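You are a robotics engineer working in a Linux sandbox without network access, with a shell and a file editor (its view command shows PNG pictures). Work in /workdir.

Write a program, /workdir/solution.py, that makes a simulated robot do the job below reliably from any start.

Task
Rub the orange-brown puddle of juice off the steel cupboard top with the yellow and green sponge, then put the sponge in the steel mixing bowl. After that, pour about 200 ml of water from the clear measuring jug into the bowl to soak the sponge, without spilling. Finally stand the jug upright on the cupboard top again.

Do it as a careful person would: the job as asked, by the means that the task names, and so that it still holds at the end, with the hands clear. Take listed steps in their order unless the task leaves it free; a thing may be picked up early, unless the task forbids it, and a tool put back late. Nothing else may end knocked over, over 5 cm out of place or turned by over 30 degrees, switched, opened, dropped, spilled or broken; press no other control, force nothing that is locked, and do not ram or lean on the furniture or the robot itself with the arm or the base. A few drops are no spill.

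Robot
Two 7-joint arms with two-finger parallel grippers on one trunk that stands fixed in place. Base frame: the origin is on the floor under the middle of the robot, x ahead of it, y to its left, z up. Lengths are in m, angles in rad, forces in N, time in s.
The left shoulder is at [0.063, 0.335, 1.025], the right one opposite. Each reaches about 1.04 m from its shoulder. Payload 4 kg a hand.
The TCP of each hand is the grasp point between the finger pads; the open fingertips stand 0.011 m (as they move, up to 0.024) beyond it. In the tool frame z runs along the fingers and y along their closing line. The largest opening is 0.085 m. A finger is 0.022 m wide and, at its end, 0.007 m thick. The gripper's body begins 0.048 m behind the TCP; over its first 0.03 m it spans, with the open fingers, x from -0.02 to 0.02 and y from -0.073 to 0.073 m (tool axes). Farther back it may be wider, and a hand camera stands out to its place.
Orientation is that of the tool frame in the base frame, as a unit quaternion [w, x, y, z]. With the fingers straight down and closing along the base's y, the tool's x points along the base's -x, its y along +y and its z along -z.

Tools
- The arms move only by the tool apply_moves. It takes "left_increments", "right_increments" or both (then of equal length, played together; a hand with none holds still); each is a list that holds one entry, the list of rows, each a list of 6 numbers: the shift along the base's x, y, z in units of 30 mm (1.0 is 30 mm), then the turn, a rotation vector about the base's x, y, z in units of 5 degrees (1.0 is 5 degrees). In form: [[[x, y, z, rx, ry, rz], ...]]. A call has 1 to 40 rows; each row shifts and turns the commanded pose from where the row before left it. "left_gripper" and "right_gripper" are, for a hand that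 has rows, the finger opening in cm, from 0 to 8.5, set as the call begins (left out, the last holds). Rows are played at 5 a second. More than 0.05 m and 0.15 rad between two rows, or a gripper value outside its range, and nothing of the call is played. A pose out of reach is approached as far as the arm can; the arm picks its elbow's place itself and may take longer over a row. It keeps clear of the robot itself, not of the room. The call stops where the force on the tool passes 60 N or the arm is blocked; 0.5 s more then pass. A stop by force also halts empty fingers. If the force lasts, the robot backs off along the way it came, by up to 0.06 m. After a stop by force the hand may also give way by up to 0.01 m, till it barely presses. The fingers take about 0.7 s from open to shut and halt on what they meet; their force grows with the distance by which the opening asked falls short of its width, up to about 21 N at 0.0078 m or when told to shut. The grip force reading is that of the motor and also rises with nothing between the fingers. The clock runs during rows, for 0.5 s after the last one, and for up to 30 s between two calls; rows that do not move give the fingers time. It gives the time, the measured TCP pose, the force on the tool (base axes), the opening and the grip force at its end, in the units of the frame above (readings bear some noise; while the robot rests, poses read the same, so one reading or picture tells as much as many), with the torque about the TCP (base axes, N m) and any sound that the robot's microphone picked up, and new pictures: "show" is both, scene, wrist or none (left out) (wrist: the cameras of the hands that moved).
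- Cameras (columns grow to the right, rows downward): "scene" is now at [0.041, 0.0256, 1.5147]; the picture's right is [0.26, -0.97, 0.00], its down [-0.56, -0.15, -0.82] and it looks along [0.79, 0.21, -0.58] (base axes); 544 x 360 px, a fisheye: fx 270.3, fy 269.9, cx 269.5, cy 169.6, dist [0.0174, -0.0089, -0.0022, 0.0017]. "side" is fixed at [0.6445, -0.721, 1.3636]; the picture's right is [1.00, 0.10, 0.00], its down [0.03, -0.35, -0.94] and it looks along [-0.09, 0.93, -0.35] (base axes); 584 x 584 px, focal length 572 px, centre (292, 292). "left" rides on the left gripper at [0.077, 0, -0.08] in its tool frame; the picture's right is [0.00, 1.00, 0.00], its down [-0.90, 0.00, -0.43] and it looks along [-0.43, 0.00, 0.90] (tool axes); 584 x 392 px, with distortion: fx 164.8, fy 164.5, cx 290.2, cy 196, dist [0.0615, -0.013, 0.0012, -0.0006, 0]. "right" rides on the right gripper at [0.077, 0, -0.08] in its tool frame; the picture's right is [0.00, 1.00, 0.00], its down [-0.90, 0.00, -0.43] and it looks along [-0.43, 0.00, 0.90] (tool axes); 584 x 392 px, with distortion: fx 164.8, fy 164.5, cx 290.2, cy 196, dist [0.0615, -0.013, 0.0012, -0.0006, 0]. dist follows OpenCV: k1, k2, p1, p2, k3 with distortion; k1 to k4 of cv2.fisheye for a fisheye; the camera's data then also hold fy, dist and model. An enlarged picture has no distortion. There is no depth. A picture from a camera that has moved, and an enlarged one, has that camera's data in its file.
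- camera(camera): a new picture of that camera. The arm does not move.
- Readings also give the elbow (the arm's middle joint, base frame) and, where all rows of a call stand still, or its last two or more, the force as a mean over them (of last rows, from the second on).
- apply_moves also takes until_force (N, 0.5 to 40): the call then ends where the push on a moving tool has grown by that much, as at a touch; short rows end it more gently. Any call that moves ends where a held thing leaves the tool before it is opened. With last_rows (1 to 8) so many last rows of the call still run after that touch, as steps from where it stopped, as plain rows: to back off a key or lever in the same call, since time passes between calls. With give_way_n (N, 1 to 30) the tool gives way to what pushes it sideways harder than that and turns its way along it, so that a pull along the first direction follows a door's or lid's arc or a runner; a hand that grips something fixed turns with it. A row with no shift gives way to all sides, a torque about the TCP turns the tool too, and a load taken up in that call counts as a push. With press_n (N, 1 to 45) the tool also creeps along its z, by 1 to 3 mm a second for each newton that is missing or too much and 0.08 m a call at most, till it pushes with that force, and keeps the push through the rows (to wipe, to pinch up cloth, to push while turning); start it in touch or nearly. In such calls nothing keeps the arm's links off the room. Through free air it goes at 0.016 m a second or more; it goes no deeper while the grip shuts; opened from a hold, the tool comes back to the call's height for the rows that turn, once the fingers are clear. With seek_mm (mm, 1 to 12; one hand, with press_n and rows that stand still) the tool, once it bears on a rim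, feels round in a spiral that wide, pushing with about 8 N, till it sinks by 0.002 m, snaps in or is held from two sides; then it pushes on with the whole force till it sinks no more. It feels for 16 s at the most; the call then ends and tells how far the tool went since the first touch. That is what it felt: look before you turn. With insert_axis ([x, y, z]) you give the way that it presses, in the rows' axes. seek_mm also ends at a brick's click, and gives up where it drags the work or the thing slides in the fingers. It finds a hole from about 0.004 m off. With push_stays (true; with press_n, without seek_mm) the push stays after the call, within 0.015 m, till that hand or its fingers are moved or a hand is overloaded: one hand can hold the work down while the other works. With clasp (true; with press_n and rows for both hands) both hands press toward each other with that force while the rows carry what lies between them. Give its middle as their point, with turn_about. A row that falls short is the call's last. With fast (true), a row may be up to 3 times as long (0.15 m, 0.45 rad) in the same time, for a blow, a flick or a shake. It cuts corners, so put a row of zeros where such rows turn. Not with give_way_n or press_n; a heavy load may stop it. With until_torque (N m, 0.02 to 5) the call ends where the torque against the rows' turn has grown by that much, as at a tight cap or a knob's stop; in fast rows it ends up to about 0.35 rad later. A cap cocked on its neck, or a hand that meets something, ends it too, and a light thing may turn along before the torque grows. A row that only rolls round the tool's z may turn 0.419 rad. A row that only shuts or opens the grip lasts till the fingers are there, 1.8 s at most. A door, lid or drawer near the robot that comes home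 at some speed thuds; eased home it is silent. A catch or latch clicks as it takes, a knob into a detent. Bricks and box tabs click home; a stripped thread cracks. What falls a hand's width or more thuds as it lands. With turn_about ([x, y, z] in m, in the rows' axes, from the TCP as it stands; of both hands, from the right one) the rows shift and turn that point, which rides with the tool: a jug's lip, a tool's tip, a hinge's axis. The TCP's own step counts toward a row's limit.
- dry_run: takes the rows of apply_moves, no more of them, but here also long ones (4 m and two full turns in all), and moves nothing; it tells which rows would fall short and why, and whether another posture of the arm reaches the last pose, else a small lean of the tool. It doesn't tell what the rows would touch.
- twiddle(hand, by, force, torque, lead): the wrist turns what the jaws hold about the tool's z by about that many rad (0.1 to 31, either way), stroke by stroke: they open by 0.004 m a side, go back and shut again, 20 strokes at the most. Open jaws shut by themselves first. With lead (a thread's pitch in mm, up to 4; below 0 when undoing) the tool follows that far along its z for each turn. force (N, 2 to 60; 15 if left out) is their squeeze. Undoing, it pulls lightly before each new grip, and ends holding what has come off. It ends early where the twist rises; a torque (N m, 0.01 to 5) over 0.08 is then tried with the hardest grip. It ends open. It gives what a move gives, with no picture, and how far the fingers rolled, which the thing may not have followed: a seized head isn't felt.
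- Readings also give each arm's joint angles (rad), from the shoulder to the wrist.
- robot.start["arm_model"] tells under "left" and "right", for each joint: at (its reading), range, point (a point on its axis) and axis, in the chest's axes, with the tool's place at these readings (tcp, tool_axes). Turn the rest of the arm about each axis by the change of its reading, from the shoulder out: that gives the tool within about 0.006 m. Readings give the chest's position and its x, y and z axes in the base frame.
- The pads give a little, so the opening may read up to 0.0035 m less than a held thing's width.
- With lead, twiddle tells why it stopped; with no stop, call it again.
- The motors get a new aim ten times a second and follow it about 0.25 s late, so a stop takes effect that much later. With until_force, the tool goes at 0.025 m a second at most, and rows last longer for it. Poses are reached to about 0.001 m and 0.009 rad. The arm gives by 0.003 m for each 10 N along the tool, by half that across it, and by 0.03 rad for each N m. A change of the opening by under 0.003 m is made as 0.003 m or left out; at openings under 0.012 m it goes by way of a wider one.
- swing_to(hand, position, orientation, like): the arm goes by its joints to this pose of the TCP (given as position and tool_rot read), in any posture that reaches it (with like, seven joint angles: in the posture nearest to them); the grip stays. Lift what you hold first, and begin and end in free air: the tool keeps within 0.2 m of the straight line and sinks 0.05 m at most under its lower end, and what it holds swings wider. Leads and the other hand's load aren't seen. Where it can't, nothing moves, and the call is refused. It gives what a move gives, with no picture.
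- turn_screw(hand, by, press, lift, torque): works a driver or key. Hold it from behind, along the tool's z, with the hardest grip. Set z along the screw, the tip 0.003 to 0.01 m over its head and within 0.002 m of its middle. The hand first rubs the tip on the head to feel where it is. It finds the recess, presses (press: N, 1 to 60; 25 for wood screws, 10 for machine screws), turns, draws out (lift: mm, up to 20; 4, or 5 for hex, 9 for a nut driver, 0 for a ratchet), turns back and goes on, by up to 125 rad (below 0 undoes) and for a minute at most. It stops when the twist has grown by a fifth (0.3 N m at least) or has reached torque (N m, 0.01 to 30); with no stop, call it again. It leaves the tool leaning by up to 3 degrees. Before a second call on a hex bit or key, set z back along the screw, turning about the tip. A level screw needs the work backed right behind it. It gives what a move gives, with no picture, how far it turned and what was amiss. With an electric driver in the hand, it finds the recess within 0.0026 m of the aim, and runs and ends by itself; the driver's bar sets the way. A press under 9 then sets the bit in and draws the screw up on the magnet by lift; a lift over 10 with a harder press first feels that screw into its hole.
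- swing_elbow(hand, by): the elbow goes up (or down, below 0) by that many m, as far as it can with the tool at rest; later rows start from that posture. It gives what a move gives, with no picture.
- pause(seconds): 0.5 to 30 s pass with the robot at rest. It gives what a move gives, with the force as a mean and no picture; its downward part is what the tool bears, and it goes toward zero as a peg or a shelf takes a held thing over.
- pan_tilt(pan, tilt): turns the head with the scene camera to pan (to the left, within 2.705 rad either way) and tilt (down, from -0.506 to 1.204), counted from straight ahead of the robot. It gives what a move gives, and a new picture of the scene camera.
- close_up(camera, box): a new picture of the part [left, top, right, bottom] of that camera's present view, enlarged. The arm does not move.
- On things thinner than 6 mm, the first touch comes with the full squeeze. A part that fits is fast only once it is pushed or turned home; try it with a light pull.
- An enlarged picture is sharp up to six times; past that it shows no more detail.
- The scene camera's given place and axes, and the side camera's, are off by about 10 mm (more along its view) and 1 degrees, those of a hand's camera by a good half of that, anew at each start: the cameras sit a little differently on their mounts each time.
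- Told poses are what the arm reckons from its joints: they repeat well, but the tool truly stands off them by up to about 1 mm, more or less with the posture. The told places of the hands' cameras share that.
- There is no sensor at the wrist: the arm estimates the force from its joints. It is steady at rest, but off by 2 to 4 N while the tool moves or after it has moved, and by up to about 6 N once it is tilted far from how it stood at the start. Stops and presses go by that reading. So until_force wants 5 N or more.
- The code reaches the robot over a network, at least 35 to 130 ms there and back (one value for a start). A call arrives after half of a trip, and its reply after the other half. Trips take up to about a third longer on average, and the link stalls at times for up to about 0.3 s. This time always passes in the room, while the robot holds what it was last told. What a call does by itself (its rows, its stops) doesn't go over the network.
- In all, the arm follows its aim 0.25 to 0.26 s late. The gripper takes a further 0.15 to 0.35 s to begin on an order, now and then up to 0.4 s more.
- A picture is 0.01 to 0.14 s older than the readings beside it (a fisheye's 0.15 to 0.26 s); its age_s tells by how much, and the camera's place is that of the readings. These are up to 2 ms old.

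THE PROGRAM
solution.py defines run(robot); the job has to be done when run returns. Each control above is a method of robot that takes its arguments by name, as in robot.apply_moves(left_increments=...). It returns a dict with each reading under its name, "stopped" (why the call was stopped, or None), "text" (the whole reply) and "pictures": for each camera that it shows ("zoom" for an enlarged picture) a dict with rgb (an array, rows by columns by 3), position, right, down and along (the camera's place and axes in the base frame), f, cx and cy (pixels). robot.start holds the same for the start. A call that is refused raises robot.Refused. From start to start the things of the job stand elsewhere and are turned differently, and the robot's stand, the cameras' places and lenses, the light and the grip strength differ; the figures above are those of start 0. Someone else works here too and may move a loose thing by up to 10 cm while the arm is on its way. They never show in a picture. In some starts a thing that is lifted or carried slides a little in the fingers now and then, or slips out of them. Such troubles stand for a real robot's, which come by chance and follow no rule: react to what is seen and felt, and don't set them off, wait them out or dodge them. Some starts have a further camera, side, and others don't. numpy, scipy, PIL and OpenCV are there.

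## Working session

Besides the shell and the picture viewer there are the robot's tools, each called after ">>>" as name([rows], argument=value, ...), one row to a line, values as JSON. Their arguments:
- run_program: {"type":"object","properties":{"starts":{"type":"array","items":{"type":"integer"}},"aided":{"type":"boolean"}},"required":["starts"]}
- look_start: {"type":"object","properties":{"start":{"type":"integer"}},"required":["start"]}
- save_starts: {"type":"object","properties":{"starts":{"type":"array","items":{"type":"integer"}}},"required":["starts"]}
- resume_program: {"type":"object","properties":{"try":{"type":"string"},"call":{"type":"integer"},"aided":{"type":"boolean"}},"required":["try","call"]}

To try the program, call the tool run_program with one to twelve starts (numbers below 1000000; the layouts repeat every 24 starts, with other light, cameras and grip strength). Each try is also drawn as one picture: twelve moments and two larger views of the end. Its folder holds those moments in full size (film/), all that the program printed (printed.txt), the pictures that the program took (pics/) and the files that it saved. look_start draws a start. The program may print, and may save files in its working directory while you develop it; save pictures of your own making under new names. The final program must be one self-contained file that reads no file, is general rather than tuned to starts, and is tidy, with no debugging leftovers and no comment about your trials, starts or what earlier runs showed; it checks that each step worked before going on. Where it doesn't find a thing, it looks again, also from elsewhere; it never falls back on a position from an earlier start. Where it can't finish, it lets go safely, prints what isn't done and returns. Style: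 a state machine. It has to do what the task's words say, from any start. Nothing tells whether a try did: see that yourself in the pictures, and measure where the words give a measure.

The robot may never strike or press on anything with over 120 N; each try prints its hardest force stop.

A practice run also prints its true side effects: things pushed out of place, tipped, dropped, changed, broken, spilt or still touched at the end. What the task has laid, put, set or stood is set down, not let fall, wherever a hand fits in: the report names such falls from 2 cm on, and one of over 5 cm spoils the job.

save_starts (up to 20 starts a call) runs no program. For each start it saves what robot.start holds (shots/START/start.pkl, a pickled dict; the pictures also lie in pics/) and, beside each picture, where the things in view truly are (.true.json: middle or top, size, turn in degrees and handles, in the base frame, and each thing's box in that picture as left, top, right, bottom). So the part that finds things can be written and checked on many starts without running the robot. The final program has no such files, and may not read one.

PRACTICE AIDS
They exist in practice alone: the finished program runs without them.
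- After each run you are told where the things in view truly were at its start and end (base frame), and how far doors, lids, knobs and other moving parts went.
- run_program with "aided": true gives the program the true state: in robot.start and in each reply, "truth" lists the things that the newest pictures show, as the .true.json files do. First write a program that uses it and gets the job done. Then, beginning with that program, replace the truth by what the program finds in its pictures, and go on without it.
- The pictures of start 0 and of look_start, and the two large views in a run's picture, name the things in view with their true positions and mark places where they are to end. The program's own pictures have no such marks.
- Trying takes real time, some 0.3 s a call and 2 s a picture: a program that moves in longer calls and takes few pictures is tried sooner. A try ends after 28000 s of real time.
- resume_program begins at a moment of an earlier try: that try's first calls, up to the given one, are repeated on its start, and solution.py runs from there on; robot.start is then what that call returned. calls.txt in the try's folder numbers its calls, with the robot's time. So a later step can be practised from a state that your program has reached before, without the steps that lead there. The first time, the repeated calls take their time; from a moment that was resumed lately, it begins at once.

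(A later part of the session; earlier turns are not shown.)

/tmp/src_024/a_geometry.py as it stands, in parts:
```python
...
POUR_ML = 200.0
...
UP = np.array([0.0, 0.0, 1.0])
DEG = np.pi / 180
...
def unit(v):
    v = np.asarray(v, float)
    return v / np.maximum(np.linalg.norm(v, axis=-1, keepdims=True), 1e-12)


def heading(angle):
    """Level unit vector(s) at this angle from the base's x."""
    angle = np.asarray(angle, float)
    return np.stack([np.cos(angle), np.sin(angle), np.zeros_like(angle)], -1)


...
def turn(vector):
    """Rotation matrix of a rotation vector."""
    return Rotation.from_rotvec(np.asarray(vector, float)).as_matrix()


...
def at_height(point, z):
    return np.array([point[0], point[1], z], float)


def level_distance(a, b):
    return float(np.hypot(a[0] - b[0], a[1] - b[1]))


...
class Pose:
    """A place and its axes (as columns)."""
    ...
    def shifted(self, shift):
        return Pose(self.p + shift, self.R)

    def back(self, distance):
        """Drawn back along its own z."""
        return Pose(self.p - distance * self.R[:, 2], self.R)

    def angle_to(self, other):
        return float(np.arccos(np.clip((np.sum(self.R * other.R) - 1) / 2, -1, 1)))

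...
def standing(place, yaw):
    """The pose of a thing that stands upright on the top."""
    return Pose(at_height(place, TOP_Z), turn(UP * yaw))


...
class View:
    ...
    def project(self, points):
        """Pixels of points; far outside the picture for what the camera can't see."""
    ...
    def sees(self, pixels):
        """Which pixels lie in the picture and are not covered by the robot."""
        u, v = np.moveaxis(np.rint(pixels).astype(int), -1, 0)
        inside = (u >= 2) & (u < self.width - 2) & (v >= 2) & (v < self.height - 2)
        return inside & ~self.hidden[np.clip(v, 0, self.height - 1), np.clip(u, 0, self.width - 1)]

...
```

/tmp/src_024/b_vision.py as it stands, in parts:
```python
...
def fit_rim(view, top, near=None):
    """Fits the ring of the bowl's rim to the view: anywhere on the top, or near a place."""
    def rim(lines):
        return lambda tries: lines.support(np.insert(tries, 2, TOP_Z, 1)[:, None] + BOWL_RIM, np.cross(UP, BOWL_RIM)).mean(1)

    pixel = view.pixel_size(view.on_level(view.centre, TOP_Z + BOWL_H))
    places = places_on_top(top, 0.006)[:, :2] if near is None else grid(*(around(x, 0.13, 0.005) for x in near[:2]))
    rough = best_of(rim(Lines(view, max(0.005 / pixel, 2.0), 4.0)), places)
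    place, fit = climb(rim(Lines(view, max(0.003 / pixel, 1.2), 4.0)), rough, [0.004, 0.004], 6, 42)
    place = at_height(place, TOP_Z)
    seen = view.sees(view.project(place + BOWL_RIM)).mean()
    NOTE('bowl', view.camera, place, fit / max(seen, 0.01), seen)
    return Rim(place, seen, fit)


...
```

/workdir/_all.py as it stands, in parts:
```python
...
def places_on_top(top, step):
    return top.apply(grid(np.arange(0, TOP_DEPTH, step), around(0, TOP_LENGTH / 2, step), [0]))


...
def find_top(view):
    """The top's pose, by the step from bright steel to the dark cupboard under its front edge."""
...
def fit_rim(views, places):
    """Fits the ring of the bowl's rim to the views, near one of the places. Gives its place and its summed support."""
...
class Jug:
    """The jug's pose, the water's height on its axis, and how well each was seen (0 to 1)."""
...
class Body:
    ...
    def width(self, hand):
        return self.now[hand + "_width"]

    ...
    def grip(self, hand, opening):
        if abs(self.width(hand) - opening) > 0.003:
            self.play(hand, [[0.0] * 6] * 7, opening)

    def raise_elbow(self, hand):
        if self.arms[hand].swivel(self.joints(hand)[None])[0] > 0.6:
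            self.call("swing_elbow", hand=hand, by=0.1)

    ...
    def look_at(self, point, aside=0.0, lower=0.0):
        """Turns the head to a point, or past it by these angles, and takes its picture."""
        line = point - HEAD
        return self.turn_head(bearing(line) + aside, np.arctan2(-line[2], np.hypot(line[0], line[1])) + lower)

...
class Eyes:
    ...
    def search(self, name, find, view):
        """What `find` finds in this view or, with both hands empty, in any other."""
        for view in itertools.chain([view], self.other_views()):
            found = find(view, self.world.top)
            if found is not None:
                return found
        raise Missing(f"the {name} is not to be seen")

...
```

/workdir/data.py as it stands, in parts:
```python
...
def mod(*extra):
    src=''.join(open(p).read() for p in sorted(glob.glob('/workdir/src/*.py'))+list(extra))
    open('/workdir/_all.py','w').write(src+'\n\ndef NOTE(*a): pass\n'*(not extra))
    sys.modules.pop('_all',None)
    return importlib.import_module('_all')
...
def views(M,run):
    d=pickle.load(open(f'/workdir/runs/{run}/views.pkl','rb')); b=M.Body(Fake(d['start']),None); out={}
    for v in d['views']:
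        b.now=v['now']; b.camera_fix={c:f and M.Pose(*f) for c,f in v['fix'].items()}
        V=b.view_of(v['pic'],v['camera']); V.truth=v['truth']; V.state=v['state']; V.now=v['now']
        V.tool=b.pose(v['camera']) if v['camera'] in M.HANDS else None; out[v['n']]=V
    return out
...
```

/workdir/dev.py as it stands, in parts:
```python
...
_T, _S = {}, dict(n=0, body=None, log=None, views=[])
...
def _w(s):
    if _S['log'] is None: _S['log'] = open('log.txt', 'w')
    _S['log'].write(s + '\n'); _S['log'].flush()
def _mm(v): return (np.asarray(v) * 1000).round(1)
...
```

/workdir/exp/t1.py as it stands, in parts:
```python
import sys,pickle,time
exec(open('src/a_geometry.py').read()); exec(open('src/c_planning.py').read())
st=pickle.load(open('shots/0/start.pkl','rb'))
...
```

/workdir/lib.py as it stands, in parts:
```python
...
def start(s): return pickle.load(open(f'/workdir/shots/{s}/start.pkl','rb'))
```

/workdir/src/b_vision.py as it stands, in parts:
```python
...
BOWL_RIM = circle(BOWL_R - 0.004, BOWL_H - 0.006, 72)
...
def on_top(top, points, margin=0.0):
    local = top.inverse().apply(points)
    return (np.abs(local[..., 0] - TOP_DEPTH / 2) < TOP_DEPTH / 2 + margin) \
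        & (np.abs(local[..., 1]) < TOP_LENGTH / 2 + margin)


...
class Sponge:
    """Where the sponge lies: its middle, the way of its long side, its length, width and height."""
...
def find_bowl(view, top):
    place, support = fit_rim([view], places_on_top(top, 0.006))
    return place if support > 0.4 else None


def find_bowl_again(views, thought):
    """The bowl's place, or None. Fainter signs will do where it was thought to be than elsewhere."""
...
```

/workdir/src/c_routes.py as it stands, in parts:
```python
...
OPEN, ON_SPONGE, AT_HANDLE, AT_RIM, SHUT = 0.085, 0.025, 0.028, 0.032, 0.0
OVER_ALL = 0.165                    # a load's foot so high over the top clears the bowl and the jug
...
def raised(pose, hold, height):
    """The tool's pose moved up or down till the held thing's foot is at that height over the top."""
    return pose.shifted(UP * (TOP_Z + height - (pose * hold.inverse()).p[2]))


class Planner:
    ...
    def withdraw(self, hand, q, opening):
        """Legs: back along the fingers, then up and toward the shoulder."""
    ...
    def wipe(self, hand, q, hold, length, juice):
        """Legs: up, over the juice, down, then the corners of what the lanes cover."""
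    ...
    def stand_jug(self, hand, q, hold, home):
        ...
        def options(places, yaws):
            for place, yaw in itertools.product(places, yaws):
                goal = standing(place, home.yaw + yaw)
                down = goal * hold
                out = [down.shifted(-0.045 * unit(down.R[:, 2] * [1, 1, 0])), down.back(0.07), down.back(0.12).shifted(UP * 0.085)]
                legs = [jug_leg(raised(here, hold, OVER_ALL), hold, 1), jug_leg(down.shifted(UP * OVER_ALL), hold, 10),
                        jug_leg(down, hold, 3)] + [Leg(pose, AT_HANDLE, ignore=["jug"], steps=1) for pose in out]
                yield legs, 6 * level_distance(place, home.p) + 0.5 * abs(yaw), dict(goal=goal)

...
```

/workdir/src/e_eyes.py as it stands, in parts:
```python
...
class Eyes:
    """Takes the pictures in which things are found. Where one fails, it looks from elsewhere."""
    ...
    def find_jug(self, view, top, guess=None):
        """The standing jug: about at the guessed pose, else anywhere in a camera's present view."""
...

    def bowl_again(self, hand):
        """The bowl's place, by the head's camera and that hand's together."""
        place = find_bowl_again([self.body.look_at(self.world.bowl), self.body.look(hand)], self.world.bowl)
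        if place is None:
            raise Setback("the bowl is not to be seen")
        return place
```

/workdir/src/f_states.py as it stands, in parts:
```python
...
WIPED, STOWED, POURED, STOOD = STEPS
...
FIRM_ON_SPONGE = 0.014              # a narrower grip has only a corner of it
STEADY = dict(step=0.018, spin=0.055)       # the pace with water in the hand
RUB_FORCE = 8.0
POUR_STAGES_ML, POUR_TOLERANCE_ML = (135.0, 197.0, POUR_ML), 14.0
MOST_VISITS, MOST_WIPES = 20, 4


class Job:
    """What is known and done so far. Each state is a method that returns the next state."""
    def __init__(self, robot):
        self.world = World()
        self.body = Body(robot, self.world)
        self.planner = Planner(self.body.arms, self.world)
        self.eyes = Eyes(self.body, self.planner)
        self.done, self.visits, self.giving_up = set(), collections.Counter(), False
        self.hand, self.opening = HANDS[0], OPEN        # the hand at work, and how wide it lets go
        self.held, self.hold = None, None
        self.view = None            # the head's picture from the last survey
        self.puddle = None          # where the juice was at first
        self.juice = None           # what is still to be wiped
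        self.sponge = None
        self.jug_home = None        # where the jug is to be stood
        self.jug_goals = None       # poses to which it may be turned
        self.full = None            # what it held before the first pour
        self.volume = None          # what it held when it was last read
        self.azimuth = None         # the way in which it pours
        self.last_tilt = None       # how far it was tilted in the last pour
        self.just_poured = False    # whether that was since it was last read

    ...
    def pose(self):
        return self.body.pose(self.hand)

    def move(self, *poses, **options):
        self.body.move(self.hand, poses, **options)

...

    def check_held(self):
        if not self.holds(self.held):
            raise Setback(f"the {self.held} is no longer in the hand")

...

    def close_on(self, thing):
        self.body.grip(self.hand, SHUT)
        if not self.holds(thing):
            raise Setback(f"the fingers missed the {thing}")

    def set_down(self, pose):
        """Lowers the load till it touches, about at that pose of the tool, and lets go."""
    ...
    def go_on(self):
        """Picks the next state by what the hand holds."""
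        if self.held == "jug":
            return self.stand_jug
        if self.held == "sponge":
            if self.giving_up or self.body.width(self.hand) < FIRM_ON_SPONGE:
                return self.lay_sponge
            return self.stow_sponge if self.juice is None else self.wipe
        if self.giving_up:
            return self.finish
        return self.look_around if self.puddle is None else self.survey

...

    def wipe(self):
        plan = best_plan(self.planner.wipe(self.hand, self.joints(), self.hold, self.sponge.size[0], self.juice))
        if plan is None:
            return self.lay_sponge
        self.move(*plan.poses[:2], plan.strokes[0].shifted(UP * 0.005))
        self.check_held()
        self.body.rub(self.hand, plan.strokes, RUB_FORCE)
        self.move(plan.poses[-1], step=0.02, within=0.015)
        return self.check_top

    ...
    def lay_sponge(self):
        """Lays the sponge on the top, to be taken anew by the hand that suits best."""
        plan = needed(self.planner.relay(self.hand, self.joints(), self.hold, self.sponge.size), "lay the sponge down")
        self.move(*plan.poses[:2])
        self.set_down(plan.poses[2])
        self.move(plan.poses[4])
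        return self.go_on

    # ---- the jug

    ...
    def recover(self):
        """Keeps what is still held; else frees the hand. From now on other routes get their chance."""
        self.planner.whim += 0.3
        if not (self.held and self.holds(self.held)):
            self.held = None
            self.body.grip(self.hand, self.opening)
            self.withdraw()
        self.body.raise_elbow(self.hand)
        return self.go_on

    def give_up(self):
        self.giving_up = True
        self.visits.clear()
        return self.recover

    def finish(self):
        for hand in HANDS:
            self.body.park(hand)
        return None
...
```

```bash
cd /workdir && ls runs | tail -30 && ls runs/033_start900009 && cat brief.py moved.py && grep -n "" runs/033_start900009/log.txt | sed -n 1,110p | cut -c1-190
```

```text
026_start35
027_start36
027_start37
027_start38
027_start39
027_start40
027_start41
027_start42
027_start43
027_start44
027_start45
027_start46
027_start47
028_start41
029_start41
030_start41
031_start41
032_start41
033_start100001
033_start123456
033_start200002
033_start300003
033_start400004
033_start500005
033_start600006
033_start654321
033_start700007
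033_start777777
033_start800008
033_start900009
calls.txt
film
film.png
log.txt
pics
printed.txt
solution.py
views.pkl
"""brief.py RUN : one short digest per start"""
import sys,glob,re,numpy as np
for d in sorted(glob.glob(f'/workdir/runs/{sys.argv[1]}_start*'),key=lambda d:int(d.split('start')[1])):
    L=open(d+'/log.txt').read().splitlines(); st=[l.split()[1] for l in L if l.startswith('==') and 'go_on' not in l]
    short=dict(begin='',look_around='',measure_puddle='',survey='S',fetch_sponge='fs',wipe='W',check_top='c',stow_sponge='st',lay_sponge='lay',fetch_jug='fj',grip_sponge='g',grip_jug='G',fetch_rim='fr',turn_jug='TURN',rest_jug='r',read_jug='rd',carry_jug='cj',pour='P',stand_jug='sj',recover='REC',finish='fin',give_up='GIVEUP',change_grip='CG')
    print(d.split('/')[-1],' '.join(filter(None,[short.get(s,s) for s in st]))[:230])
    g=[l.split()[1] for l in L if l.startswith('gauge')]; w=[re.search(r'\((\d+) ml',l)[1] for l in L if re.match('jug (left|right)',l)]
    pk=[l.split()[2] for l in L if l.startswith('peak')]; wt=[l.split()[-1][:5] for l in L if l.startswith('pour ')]
    print('     gauge',*g[:12],'| tilt',*[f'{a}>{b}' for a,b in zip(wt,pk)],'| left',*[l[5:] for l in L if l.startswith('left ')])
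    P=open(d+'/printed.txt').read().splitlines(); seen=[]
    for p in P:
        if p not in seen and not p.startswith('Poured'): seen.append(p)
    for p in seen[:6]: print('     !',p[:150],'x%d'%P.count(p))
    state=None; turned=False
    for l in L:
        if l.startswith('=='):
            state=l.split()[1]
        m=re.match(r' +truth: (.*?) (\[.*?\]) -> (\[.*?\])',l)
        if m:
            a,b=[np.array(eval(x)) for x in m.groups()[1:]]
            if abs(a[2]-b[2])<0.004 and not (m[1]=='sponge' and state in ('wipe','stow_sponge','lay_sponge','check_top')) and state!='turn_jug': print('     MOVED',state,m[1],a,((b-a)*1000).round())
    S=[np.array(re.search(r'\[(.*?)\]',l)[1].split(),float) for l in L if l.startswith('inhand sponge')]
    if S: print('     sponge in hand',*[str(s.round().astype(int)) for i,s in enumerate(S) if i==0 or np.linalg.norm(s-S[i-1])>2.5])
"""moved.py RUN: jumps between successive sightings of a thing that the robot didn't cause"""
import sys,glob,re,numpy as np
for d in sorted(glob.glob(f'/workdir/runs/{sys.argv[1]}_start*')):
    last={}; out=[]
    for l in open(d+'/log.txt'):
        if l.startswith('=='):
            st=l.split()[1]
            if st in('wipe','lay_sponge','stow_sponge'): last.pop('sponge',None)
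            if st in('go_on',) and prev=='turn_jug' or st=='stand_jug': last.pop('jug',None)
            prev=st
        m=re.match(r'(sponge|jug|bowl) \S+ .*?\[(.*?)\]',l); f=re.search(r'fit ([\d.]+)',l)
        if m and f and float(f[1])>0.4:
            p=np.array(m[2].split(),float)
            if m[1] in last and np.linalg.norm(p-last[m[1]])>0.02: out.append(f'{st}:{m[1]} {((p-last[m[1]])*1000).round()[:2]}')
            last[m[1]]=p
        m=re.search(r'#(\d+) .* w=([\d.]+) ',l)
    if out: print(d.split('/')[-1],*out)
1:== begin  t=0 call=0
2:== look_around  t=0 call=0
3:   #1 3.5 swing l n=None  p=[-0.072  0.621  1.235] w=0.0851 F=[ 0.  0. -0.] q=[-1.83  0.05  0.18  1.2  -0.01  1.89 -2.71] 
4:   #2 6.9 swing r n=None  p=[ 0.308 -0.345  1.255] w=0.0851 F=[-1.  0.  0.] q=[ 0.98 -0.32  0.54  1.4   0.31  1.87  2.29] 
5:   #3 10.2 swing r n=None  p=[ 0.38  -0.335  1.235] w=0.0851 F=[0. 2. 0.] q=[-0.04  0.05 -0.02  1.2  -0.    1.89  2.28] 
6:   #4 13.5 swing r n=None  p=[ 0.232 -0.6    1.235] w=0.0851 F=[-0.  2. -0.] q=[-0.83  0.05  0.2   1.2  -0.01  1.9   2.3 ] 
7:   #5 17.1 swing r n=None  p=[-0.071 -0.622  1.235] w=0.0851 F=[ 0. -1. -0.] q=[-1.79  0.05  0.23  1.2  -0.01  1.9   2.3 ] 
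8:   #6 picture pan_tilt 
9:== measure_puddle  t=18 call=6
10:   #7 picture pan_tilt 
11:   #8 picture pan_tilt 
12:   #9 picture pan_tilt 
13:   #10 picture pan_tilt 
14:   #11 picture pan_tilt 
15:   #12 picture pan_tilt 
16:puddle [0.514 0.342 0.9  ] 1532
17:== survey  t=29 call=12
18:   #13 picture pan_tilt 
19:top [0.415 0.304 0.9  ] 44.7
20:   #14 picture close_up scene
21:jug scene [0.835 0.584 0.901] yaw -81.8 tilt 0.8 fit 0.68 level 0.0616 (462 ml) wfit 0.81
22:bowl scene [0.244 0.678 0.9  ] fit 0.40 seen 25440.00
23:   #15 picture pan_tilt 
24:bowl scene [0.245 0.677 0.9  ] fit 0.48 seen 25440.00
25:== fetch_sponge  t=34 call=15
26:sponge scene fit 0.92 at [0.827 0.36  0.9  ] yaw -116 size [0.09  0.06  0.032]
27:   #16 41.8 swing l n=None  p=[0.247 0.59  1.236] w=0.0851 F=[-1.  1. -1.] q=[-1.01  0.05 -0.06  1.19  0.    1.89 -1.85] 
28:   #17 45.3 swing l n=None  p=[0.379 0.299 1.235] w=0.0851 F=[-0.  2. -1.] q=[-0.    0.05 -0.11  1.2   0.01  1.89 -0.99] 
29:   #18 47.9 swing l n=None  p=[0.73  0.343 1.132] w=0.0851 F=[-2. -1. -3.] q=[ 0.1   0.75  0.02  0.52  0.22  1.6  -0.96] 
30:== grip_sponge  t=48 call=18
31:   #19 picture camera left
32:sponge left fit 0.95 at [0.822 0.358 0.9  ] yaw -107 size [0.09  0.06  0.032]
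33:   #20 50.9 apply l n=6  p=[0.803 0.334 0.978] w=0.0851 F=[-2. -1. -3.] q=[ 0.24  0.95  0.17  0.7   0.34  1.24 -1.3 ] 
34:== grip_sponge  t=51 call=20
35:   #21 picture camera left
36:sponge left fit 0.96 at [0.822 0.358 0.9  ] yaw -107 size [0.09  0.06  0.032]
37:   #22 53.1 apply l n=2  p=[0.803 0.334 0.978] w=0.0851 F=[-2. -1. -3.] q=[ 0.23  0.95  0.17  0.7   0.34  1.24 -1.31] 
38:   #23 56.3 apply l n=13 {'until_force': 12} p=[0.822 0.359 0.923] w=0.0851 F=[-2. -3. -2.] q=[ 0.19  1.04  0.17  0.68  0.33  1.17 -1.3 ] 
39:   #24 60.1 apply l n=7 {'left_gripper': 0.0} p=[0.823 0.357 0.932] w=0.0164 F=[-1. -3.  4.] q=[ 0.19  1.03  0.18  0.69  0.33  1.16 -1.3 ] 
40:   #25 61.9 apply l n=5  p=[0.821 0.36  0.957] w=0.0157 F=[-1. -3. -3.] q=[ 0.18  1.03  0.17  0.58  0.32  1.27 -1.26] 
41:== go_on  t=62 call=25
42:== wipe  t=62 call=25
43:   #26 64.8 apply l n=11  p=[0.57  0.294 0.943] w=0.0066 F=[-1.  1. 10.] q=[ 0.54  0.6   0.27  1.53  0.43  1.1  -1.84] 
44:   #27 66.6 apply l n=6 {'press_n': 8.0} p=[0.569 0.295 0.944] w=0.0066 F=[-1.  0.  8.] q=[ 0.54  0.6   0.27  1.53  0.42  1.1  -1.84] 
45:   #28 75.2 apply l n=40 {'press_n': 8.0} p=[0.49  0.336 0.943] w=0.0066 F=[-8. -1. 12.] q=[ 0.58  0.43  0.32  1.83  0.47  0.97 -1.88] 
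46:   #29 83.8 apply l n=40 {'press_n': 8.0} p=[0.508 0.38  0.941] w=0.0063 F=[ 4. -2.  8.] q=[ 0.5   0.43  0.37  1.85  0.48  0.88 -1.78] 
47:   #30 87.4 apply l n=15 {'press_n': 8.0} p=[0.585 0.361 0.945] w=0.0066 F=[-6.  1.  9.] q=[ 0.45  0.6   0.34  1.54  0.39  1.02 -1.68] 
48:   #31 88.4 apply l n=2  p=[0.588 0.36  0.966] w=0.0066 F=[-1. -1. -5.] q=[ 0.44  0.56  0.34  1.51  0.38  1.06 -1.65] 
49:== check_top  t=88 call=31
50:   #32 92.3 apply l n=12  p=[0.375 0.483 1.097] w=0.0066 F=[-0. -1. -3.] q=[ 0.41 -0.08  0.38  1.91  0.58  1.24 -1.5 ] 
51:   #33 picture pan_tilt 
52:   #34 picture close_up scene
53:left [] 1.0
54:== go_on  t=94 call=34
55:== lay_sponge  t=94 call=34
56:   #35 98.7 apply l n=11  p=[0.488 0.299 0.972] w=0.0066 F=[-2. -1. -3.] q=[ 0.59  0.32  0.2   1.88  0.56  0.96 -1.78] 
57:   #36 99.5 apply l n=1  p=[0.489 0.298 0.957] w=0.0066 F=[-1. -1. -2.] q=[ 0.6   0.35  0.21  1.9   0.59  0.92 -1.82] 
58:   #37 101.5 apply l n=11 {'until_force': 6} p=[0.49  0.299 0.948] w=0.0066 F=[-1. -1.  1.] q=[ 0.6   0.36  0.21  1.92  0.59  0.9  -1.84] stopped in row 7 (left hand): the force on the to
59:   #38 102.8 apply l n=8 {'until_force': 6} p=[0.489 0.299 0.948] w=0.0066 F=[-1. -1.  2.] q=[ 0.59  0.36  0.21  1.92  0.58  0.89 -1.82] stopped in row 4 (left hand): the force on the too
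60:   #39 106.7 apply l n=7 {'left_gripper': 8.5} p=[0.489 0.3   0.949] w=0.0851 F=[-0. -2. -3.] q=[ 0.59  0.36  0.21  1.91  0.58  0.9  -1.81] 
61:   #40 108.4 apply l n=5  p=[0.459 0.299 1.096] w=0.0851 F=[-2. -1. -3.] q=[ 0.62  0.14  0.18  1.68  0.52  1.32 -1.62] 
62:== go_on  t=108 call=40
63:== survey  t=108 call=40
64:   #41 110.9 swing l n=None  p=[0.344 0.182 1.235] w=0.0851 F=[ 0.  0. -1.] q=[ 0.61  0.04  0.14  1.2  -0.    1.89 -1.62] 
65:   #42 113.8 swing l n=None  p=[0.362 0.438 1.235] w=0.0851 F=[-1. -1. -1.] q=[-0.1   0.04  0.26  1.21 -0.01  1.89 -1.61] 
66:   #43 117.1 swing l n=None  p=[0.185 0.624 1.235] w=0.0851 F=[ 0. -0. -1.] q=[-1.05  0.04  0.13  1.2  -0.01  1.89 -1.61] 
67:   #44 120.0 swing l n=None  p=[-0.07   0.622  1.235] w=0.0851 F=[ 0. -0. -1.] q=[-1.9   0.05  0.1   1.2  -0.01  1.9  -1.62] 
68:   #45 picture pan_tilt 
69:top [0.418 0.3   0.9  ] 44.6
70:   #46 picture close_up scene
71:jug scene [0.835 0.584 0.901] yaw -81.8 tilt 0.8 fit 0.69 level 0.0616 (462 ml) wfit 0.81
72:bowl scene [0.245 0.678 0.9  ] fit 0.41 seen 25440.00
73:inbowl scene 0.0
74:== fetch_sponge  t=121 call=46
75:sponge scene fit 0.72 at [0.486 0.301 0.9  ] yaw -114 size [0.09  0.06  0.032]
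76:   #47 129.5 swing l n=None  p=[0.267 0.574 1.235] w=0.0851 F=[-1.  1. -0.] q=[-1.    0.06 -0.14  1.19  0.01  1.89 -1.53] 
77:   #48 133.5 swing l n=None  p=[0.37  0.248 1.235] w=0.0851 F=[ 0.  1. -2.] q=[ 0.27  0.05  0.02  1.2   0.    1.89 -1.41] 
78:   #49 135.3 swing l n=None  p=[0.403 0.297 1.135] w=0.0851 F=[-0. -0. -0.] q=[ 0.26  0.04  0.02  1.55  0.17  1.53 -1.4 ] 
79:== grip_sponge  t=135 call=49
80:   #50 picture camera left
81:sponge left fit 0.94 at [0.483 0.302 0.9  ] yaw -113 size [0.09  0.06  0.032]
82:   #51 138.0 apply l n=6  p=[0.479 0.292 0.985] w=0.0851 F=[-2.  0. -1.] q=[ 0.25  0.3   0.04  1.73  0.18  1.09 -1.47] 
83:== grip_sponge  t=138 call=51
84:   #52 picture camera left
85:sponge left fit 0.94 at [0.483 0.299 0.9  ] yaw -112 size [0.09  0.06  0.032]
86:   #53 140.0 apply l n=2  p=[0.479 0.289 0.986] w=0.0851 F=[-1.  0. -2.] q=[ 0.25  0.3   0.04  1.72  0.18  1.1  -1.47] 
87:   #54 143.2 apply l n=13 {'until_force': 12} p=[0.482 0.3   0.923] w=0.0851 F=[-1. -1. -1.] q=[ 0.23  0.38  0.05  1.82  0.19  0.91 -1.48] 
88:   #55 146.6 apply l n=7 {'left_gripper': 0.0} p=[0.483 0.299 0.928] w=0.0171 F=[0. 0. 8.] q=[ 0.24  0.38  0.06  1.81  0.19  0.92 -1.49] 
89:   #56 148.2 apply l n=5  p=[0.481 0.3   0.959] w=0.0168 F=[-1. -1. -3.] q=[ 0.24  0.33  0.05  1.76  0.18  1.02 -1.46] 
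90:== go_on  t=148 call=56
91:== stow_sponge  t=148 call=56
92:   #57 152.7 apply l n=18  p=[0.245 0.678 1.097] w=0.0168 F=[-0. -0. -2.] q=[-0.45  0.07  0.66  1.66 -0.    1.26 -0.22] 
93:   #58 picture pan_tilt 
94:   #59 picture camera left
95:bowl scene+left [0.243 0.678 0.9  ] fit 0.66 seen 9.00
96:bowl scene+left [0.243 0.678 0.9  ] fit 0.66 seen 2809.00
97:   #60 155.3 apply l n=1  p=[0.243 0.679 1.097] w=0.0168 F=[-0. -1. -1.] q=[-0.46  0.07  0.66  1.65 -0.01  1.27 -0.19] 
98:   #61 157.5 apply l n=8  p=[0.243 0.678 0.963] w=0.0168 F=[ 1. -1. -1.] q=[-0.51  0.2   0.65  1.98 -0.12  0.84 -0.09] 
99:   #62 160.5 apply l n=11 {'until_force': 6} p=[0.244 0.678 0.937] w=0.0168 F=[ 0. -1.  1.] q=[-0.54  0.25  0.63  2.02 -0.17  0.75 -0.05] stopped in row 11 (left hand): the force on the t
100:   #63 163.3 apply l n=7 {'left_gripper': 8.5} p=[0.244 0.678 0.935] w=0.0847 F=[-1.  0. -2.] q=[-0.54  0.25  0.63  2.03 -0.17  0.75 -0.05] 
101:   #64 165.5 apply l n=8  p=[0.23  0.651 1.1  ] w=0.0847 F=[-1. -1. -2.] q=[-0.42 -0.02  0.62  1.72  0.06  1.28 -0.28] 
102:   #65 picture camera left
103:inbowl left 1.147
104:== go_on  t=166 call=65
105:== survey  t=166 call=65
106:   #66 168.2 swing l n=None  p=[0.222 0.607 1.235] w=0.0847 F=[-0. -0. -2.] q=[-0.97  0.05  0.08  1.2  -0.    1.89 -0.28] 
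107:   #67 171.3 swing l n=None  p=[-0.071  0.622  1.234] w=0.0847 F=[ 1.  0. -2.] q=[-1.9   0.04  0.11  1.2  -0.01  1.89 -0.27] 
108:   #68 picture pan_tilt 
109:top [0.422 0.296 0.9  ] 44.6
110:   #69 picture close_up scene
```

```bash
cd /workdir && cat data.py | head -40; ls shots | wc -l; cat > exp/first.py <<'E'
import sys,glob,re,json,numpy as np
for d in sorted(glob.glob(f'/workdir/runs/{sys.argv[1]}_start*')):
    s=int(d.split('start')[1]); T={}
    for f in glob.glob(f'/workdir/shots/{s%24}/pics/*.true.json'):
        j=json.load(open(f)); j=j if isinstance(j,list) else j.get('things',j.get('truth'))
        for t in j: T[t['name']]=t
    last={}
    for l in open(d+'/log.txt'):
        m=re.match(r'(sponge|jug|bowl) \S+ .*?\[(.*?)\]',l); f=re.search(r'fit ([\d.]+)',l)
        if m and f and float(f[1])>0.4 and m[1] not in last: last[m[1]]=np.array(m[2].split(),float)
    N=dict(sponge='sponge',jug='measuring jug',bowl='steel mixing bowl')
    print(s,s%24,*[f"{k}:{np.linalg.norm((last[k]-T[N[k]]['centre'])[:2])*1000:.0f}" for k in last if N[k] in T])
E
python exp/first.py 027; python exp/first.py 033
```

```text
import pickle,glob,sys,importlib,types,numpy as np
def mod(*extra):
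    src=''.join(open(p).read() for p in sorted(glob.glob('/workdir/src/*.py'))+list(extra))
    open('/workdir/_all.py','w').write(src+'\n\ndef NOTE(*a): pass\n'*(not extra))
    sys.modules.pop('_all',None)
    return importlib.import_module('_all')
class Fake:
    def __init__(s,start): s.start=start
def survey(M):
    out={}
    for f in sorted(glob.glob('/workdir/runs/01[234]_start*/data.pkl')):
        s=int(f.split('start')[1].split('/')[0]); d=pickle.load(open(f,'rb'))
        b=M.Body(Fake(d['start']),None); V={}
        for tag,pic,now in d['views']:
            b.now=now; V.setdefault(tag,[]).append(b.view_of(pic,'scene'))
        out[s]=(V,d['truth'],d['start'])
    return dict(sorted(out.items()))
def jug_truth(M,t):
    a=np.radians(t['yaw']); return M.standing(np.array(t['handles'][0])-0.0945*M.heading(a), a+np.pi)
def top_truth(M,t):
    c=np.array(t['top']); n=M.heading(np.radians(t['yaw']+90)); n*=np.sign(n@c)
    return M.standing(c-n*0.288,M.bearing(n))
def views(M,run):
    d=pickle.load(open(f'/workdir/runs/{run}/views.pkl','rb')); b=M.Body(Fake(d['start']),None); out={}
    for v in d['views']:
        b.now=v['now']; b.camera_fix={c:f and M.Pose(*f) for c,f in v['fix'].items()}
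        V=b.view_of(v['pic'],v['camera']); V.truth=v['truth']; V.state=v['state']; V.now=v['now']
        V.tool=b.pose(v['camera']) if v['camera'] in M.HANDS else None; out[v['n']]=V
    return out
def draw(V,pts,col=(255,0,0),im=None,k=1):
    import cv2
    if im is None:
        im=V.rgb.copy(); im[V.hidden]=im[V.hidden]*0.8+np.array([0,0,50])
        im=cv2.resize(im,None,fx=k,fy=k,interpolation=cv2.INTER_CUBIC)
    for u,v in V.project(np.reshape(pts,(-1,3))):
        if abs(u)<5000: cv2.circle(im,(int((u+.5)*k-.5+.5),int((v+.5)*k-.5+.5)),0 if k==1 else 1,col,-1)
    return im
24
36 12 jug:10 bowl:7 sponge:4
37 13 jug:18 bowl:5 sponge:7
38 14 jug:12 bowl:6 sponge:9
39 15 jug:20 bowl:3 sponge:5
40 16 jug:18 bowl:7 sponge:8
41 17 jug:13 bowl:3 sponge:6
42 18 jug:16 bowl:3 sponge:6
43 19 jug:13 bowl:3 sponge:4
44 20 jug:18 bowl:4 sponge:6
45 21 jug:13 bowl:0 sponge:2
46 22 jug:17 bowl:2 sponge:6
47 23 jug:16 bowl:3 sponge:3
100001 17 jug:10 bowl:3 sponge:4
123456 0 jug:13 bowl:1 sponge:7
200002 10 jug:13 bowl:9 sponge:6
300003 3 jug:13 bowl:3 sponge:2
400004 20 jug:16 bowl:1 sponge:4
500005 13 jug:16 bowl:4 sponge:6
600006 6 jug:14 bowl:6 sponge:5
654321 9 jug:15 bowl:7 sponge:8
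700007 23 jug:15 bowl:5 sponge:4
777777 9 jug:15 bowl:3 sponge:4
800008 16 jug:16 bowl:3 sponge:2
900009 9 jug:15 bowl:2 sponge:4
```

```bash
cd /workdir && for d in runs/027_start* runs/033_start*; do echo -n "${d#runs/} "; grep '^gauge' $d/log.txt | awk '{printf "%s ",$2}'; grep '^pour ' $d/log.txt | awk '{printf "| want %s late %s ",$4,$5}'; cat $d/printed.txt | tr '\n' ' ' | cut -c1-80; echo; done; cat > exp/bt.py <<'E'
import sys; sys.path.insert(0,'/workdir')
from data import *
import json
M=mod()
import os
for d in sorted(glob.glob('/workdir/runs/033_start*')+glob.glob('/workdir/runs/027_start*')):
    run=os.path.basename(d); s=int(run.split('start')[1]); T={}
    for f in glob.glob(f'/workdir/shots/{s%24}/pics/*.true.json'):
        j=json.load(open(f)); j=j if isinstance(j,list) else j.get('things',j.get('truth'))
        for t in j: T[t['name']]=t
    Vs=[V for V in views(M,run).values() if V.state=='survey' and V.model=='fisheye']
    out=[]
    for V in Vs[:1]+Vs[-2:-1]:
        top=M.find_top(V); P=M.places_on_top(top,0.006); p,a=M.fit_rim([V],P)
        far=P[np.linalg.norm((P-p)[:,:2],axis=1)>0.06]; q,b=M.fit_rim([V],far)
        out.append('%.2f/%.2f'%(a,b))
    print(run,*out,flush=True)
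E
python exp/bt.py
```

```text
027_start36 493 500 366 292 | want 135.0 late 0.0 | want 195.0 late 0.066 Poured about 208 ml. 

027_start37 467 471 331 262 | want 135.0 late 0.0 | want 195.0 late -0.178 Poured about 208 ml. 

027_start38 538 546 437 333 | want 135.0 late 0.0 | want 195.0 late 1.129 Poured about 214 ml. 

027_start39 513 512 393 300 | want 135.0 late 0.0 | want 195.0 late 0.726 Poured about 213 ml. 

027_start40 521 525 401 399 335 | want 135.0 late 0.0 | want 195.0 late 0.281 Poured about 190 ml. 

027_start41 594 597 471 379 | want 135.0 late 0.0 | want 195.0 late 0.418 grip_jug: the jug is not before the hand fetch_jug: no clear way for the right a

027_start42 503 490 352 288 | want 135.0 late 0.0 | want 195.0 late -0.144 Poured about 202 ml. 

027_start43 567 572 439 375 | want 135.0 late 0.0 | want 195.0 late 0.021 Poured about 198 ml. 

027_start44 520 511 387 288 | want 135.0 late 0.0 | want 195.0 late 0.596 Poured about 223 ml. 

027_start45 439 440 294 231 | want 135.0 late 0.0 | want 195.0 late -0.09 Poured about 208 ml. 

027_start46 522 522 401 307 | want 135.0 late 0.0 | want 195.0 late 0.457 Poured about 215 ml. 

027_start47 505 514 366 306 | want 135.0 late 0.0 | want 195.0 late -0.622 Poured about 208 ml. 

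033_start100001 503 501 363 301 | want 135.0 late 0.0 | want 197.0 late -0.083 Poured about 199 ml. 

033_start123456 533 532 418 308 | want 135.0 late 0.0 | want 197.0 late 0.634 Poured about 224 ml. 

033_start200002 553 558 434 351 | want 135.0 late 0.0 | want 197.0 late 0.426 Poured about 207 ml. 

033_start300003 444 448 310 251 | want 135.0 late 0.0 | want 197.0 late 0.126 Poured about 197 ml. 

033_start400004 500 487 366 288 | want 135.0 late 0.0 | want 197.0 late 0.488 Poured about 199 ml. 

033_start500005 620 623 483 423 | want 135.0 late 0.0 | want 197.0 late -0.062 Poured about 201 ml. 

033_start600006 642 631 637 626 492 432 | want 135.0 late 0.0 | want 197.0 late 0.056 carry_jug: the bowl is not to be seen Poured about 194 ml. 

033_start654321 588 595 473 393 | want 135.0 late 0.0 | want 197.0 late 0.4 Poured about 202 ml. 

033_start700007 585 589 456 387 | want 135.0 late 0.0 | want 197.0 late -0.098 Poured about 202 ml. 

033_start777777 508 500 379 310 | want 135.0 late 0.0 | want 197.0 late 0.751 Poured about 190 ml. 

033_start800008 591 598 440 439 403 | want 135.0 late 0.0 | want 197.0 late -0.744 Poured about 196 ml. 

033_start900009 454 465 324 265 | want 135.0 late 0.0 | want 197.0 late -0.021 Poured about 200 ml. 

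027_start36 0.68/0.28 0.64/0.28
027_start37 0.74/0.28 0.75/0.26
027_start38 0.71/0.29 0.71/0.27
027_start39 0.80/0.33 0.76/0.32
027_start40 0.67/0.25 0.68/0.23
027_start41 0.70/0.35 0.68/0.35
027_start42 0.81/0.31 0.80/0.33
027_start43 0.69/0.26 0.67/0.26
027_start44 0.71/0.33 0.69/0.33
027_start45 0.79/0.30 0.77/0.32
027_start46 0.77/0.32 0.73/0.31
027_start47 0.72/0.28 0.71/0.31
033_start100001 0.72/0.28 0.70/0.30
033_start123456 0.76/0.27 0.76/0.30
033_start200002 0.75/0.37 0.70/0.34
033_start300003 0.81/0.35 0.80/0.35
033_start400004 0.68/0.30 0.67/0.31
033_start500005 0.78/0.31 0.77/0.31
033_start600006 0.71/0.32 0.71/0.31
033_start654321 0.42/0.33 0.40/0.33
033_start700007 0.69/0.23 0.69/0.27
033_start777777 0.38/0.31 0.44/0.29
033_start800008 0.72/0.27 0.69/0.26
033_start900009 0.40/0.32 0.44/0.33
```

```bash
cd /workdir && cat exp/ov2.py; python exp/ov2.py 033_start900009 13 15
```

```text
import sys; sys.path.insert(0,'/workdir')
import data,cv2,numpy as np,mont
M=data.mod(); from _all import *
def overlay(v,j,im=None):
    eye=j.pose.inverse().apply(v.pose.p)
    pts=np.vstack(jug_body_lines(eye)+jug_turning_lines(eye))
    im=data.draw(v,j.pose.apply(pts),im=im); im=data.draw(v,j.pose.apply(UP*j.level)+circle(np.polyval(JUG_INSIDE,j.level),0,72),(0,0,255),im)
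    return im
if __name__=='__main__':
    V=data.views(M,sys.argv[1]); ims=[]
    for n in map(int,sys.argv[2:]):
        v=V[n]; im=data.draw(v,np.zeros((0,3))); ims.append(im[...,::-1])
    mont.mont(ims,'/workdir/v/a.png',3,labels=sys.argv[2:])
```

View /workdir/v/a.png

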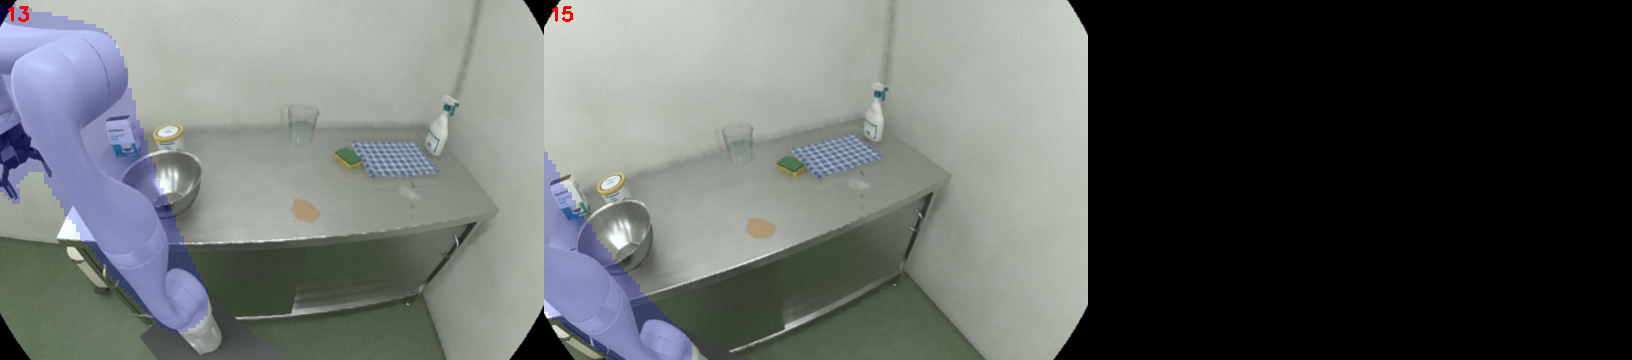

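```bash
cd /workdir && cp -r src src_033 && python - <<'E'
import re
def sub(f,a,b):
    s=open(f).read(); assert s.count(a)==1,(f,a,s.count(a)); open(f,'w').write(s.replace(a,b))
V='src/b_vision.py'; S='src/f_states.py'; Y='src/e_eyes.py'; R='src/c_routes.py'
sub(V,'''    return place if support > 0.4 else None
''','''    seen = view.sees(view.project(place + BOWL_RIM)).mean()
    return place if support > 0.47 * max(seen, 0.75) else None
''')
sub(Y,'''    def bowl_again(self, hand):''','''    def glance_around(self):
        """Brings the bowl's and the jug's places up to date, as far as the head sees them."""
        world = self.world
        bowl = find_bowl_again([self.body.look_at(world.bowl)], world.bowl)
        if bowl is not None:
            world.bowl = bowl
        jug = self.find_jug(self.body.look_at(world.jug.p), world.top, world.jug)
        if jug is not None and level_distance(jug.pose.p, world.jug.p) < 0.15:
            world.jug = jug.upright

    def bowl_again(self, hand):''')
sub(S,'''POUR_STAGES_ML, POUR_TOLERANCE_ML = (135.0, 197.0, POUR_ML), 14.0
MOST_VISITS, MOST_WIPES = 20, 4
''','''POUR_STAGES_ML, POUR_TOLERANCE_ML = (135.0, 196.0, POUR_ML), 14.0
MOST_VISITS, MOST_WIPES, MOST_SNAGS = 30, 4, 3
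''')
sub(S,'''        self.held, self.hold = None, None
''','''        self.held, self.hold = None, None               # what it holds, and how
        self.taken_at = None        # the tool's pose where it took that
        self.snags = 0              # setbacks since then
''')
sub(S,'''    def close_on(self, thing):
        self.body.grip(self.hand, SHUT)
''','''    def has_firm_grip(self):
        return self.body.width(self.hand) > FIRM_ON_SPONGE

    def close_on(self, thing):
        self.taken_at, self.snags = self.pose(), 0
        self.body.grip(self.hand, SHUT)
''')
s=open(S).read()
a=s.index('    def has_firm_grip'); b=s.index('    def close_on'); blk=s[a:b]; s=s[:a]+s[b:]
s=s.replace('    def check_held(self):',blk+'    def check_held(self):'); open(S,'w').write(s)
sub(S,"if self.giving_up or self.body.width(self.hand) < FIRM_ON_SPONGE:","if self.giving_up or not self.has_firm_grip():")
sub(S,'''    def wipe(self):
        plan =''','''    def wipe(self):
        self.eyes.glance_around()
        plan =''')
sub(S,'''        self.move(*plan.poses[:2], plan.strokes[0].shifted(UP * 0.005))
        self.check_held()
''','''        self.move(*plan.poses[:2])
        self.check_held()
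        if not self.has_firm_grip():
            return self.lay_sponge
        self.move(plan.strokes[0].shifted(UP * 0.005), step=0.02, within=0.015)
''')
sub(S,'''        self.planner.whim += 0.3
''','''        self.planner.whim += 0.3
        self.snags += 1
''')
sub(S,'''        self.body.raise_elbow(self.hand)
        return self.go_on
''','''        self.body.raise_elbow(self.hand)
        return self.put_back if self.held and self.snags > MOST_SNAGS else self.go_on

    def put_back(self):
        """The last resort: sets what is held down where it was taken."""
        self.move(*[raised(pose, self.hold, OVER_ALL) for pose in (self.pose(), self.taken_at)], **STEADY)
        self.set_down(self.taken_at)
        self.move(self.pose().level_back(0.05), step=0.005)
        self.withdraw()
        return self.go_on
''')
sub('src/a_geometry.py','''    def angle_to(self, other):''','''    def level_back(self, distance):
        """Drawn back like that, but kept at its height."""
        return Pose(at_height(self.back(distance).p, self.p[2]), self.R)

    def angle_to(self, other):''')
sub(R,"out = [down.shifted(-0.045 * unit(down.R[:, 2] * [1, 1, 0])), down.back(0.07)","out = [down.level_back(0.052), down.back(0.07)")
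E
cat > exp/chaos.py <<'E'

# ---- emulated troubles
import zlib as _z
_C = dict(rng=None, n=collections.Counter())
def _shift(lo=0.05):
    r = _C['rng']; return heading(r.uniform(0, 2 * np.pi)) * r.uniform(lo, 0.1)
def _off(top, p, margin):
    for _ in range(50):
        d = _shift()
        if on_top(top, p + d, -margin): return d
    return 0 * d
_search = Eyes.search
def _search2(self, name, find, view):
    f = _search(self, name, find, view); job = _S['job']; r = _C['rng']
    key = (name, STOWED in job.done); _C['n'][key] += 1
    if _C['n'][key] > 1 or name == 'juice' or key not in _C['which']: return f
    p = f if name == 'bowl' else f.pose.p
    d = _off(self.world.top, p, dict(bowl=0.14, jug=0.13, sponge=0.08)[name]); yaw = r.uniform(-0.5, 0.5)
    _w('CHAOS %s %s %.0f' % (key, _mm(d), yaw / DEG))
    if name == 'bowl': return f + d
    if name == 'jug': return Jug(standing(p + d, f.pose.yaw + yaw), f.level, f.fit, f.water_fit)
    return Sponge(standing(p + d, f.pose.yaw + yaw), f.size)
Eyes.search = _search2
_enter = Job.enter
def _enter2(self, state):
    if state.__name__ == _C['drop'] and self.held == 'sponge':
        _w('CHAOS drop in ' + _C['drop']); _C['drop'] = None
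        self.body.grip(self.hand, OPEN); self.body.grip(self.hand, SHUT)
    if state.__name__ == 'carry_jug' and _C['slide']:
        _C['slide'] = False; r = _C['rng']; v = np.array([r.uniform(-6, 6), r.uniform(-2, 2), 0]) * DEG
        _w('CHAOS slide %s' % (v / DEG)); self.hold = Pose(turn(v) @ [0.096, 0, -0.105] - [0.096, 0, -0.105] - UP * 0.008, turn(v)) * self.hold
    return _enter(self, state)
Job.enter = _enter2
_run2 = run
def run(robot):
    r = _C['rng'] = np.random.default_rng(_z.crc32(np.ascontiguousarray(robot.start['pictures']['scene']['rgb']).tobytes()))
    _C['which'] = [k for k in [('sponge', False), ('jug', False), ('bowl', False), ('jug', True), ('bowl', True)] if r.random() < 0.6]
    _C['drop'] = r.choice(['wipe', 'check_top', 'stow_sponge', 'none']); _C['slide'] = r.random() < 0.4
    _run2(robot)
E
python build.py dev exp/chaos.py
```

```text
1915 lines
```

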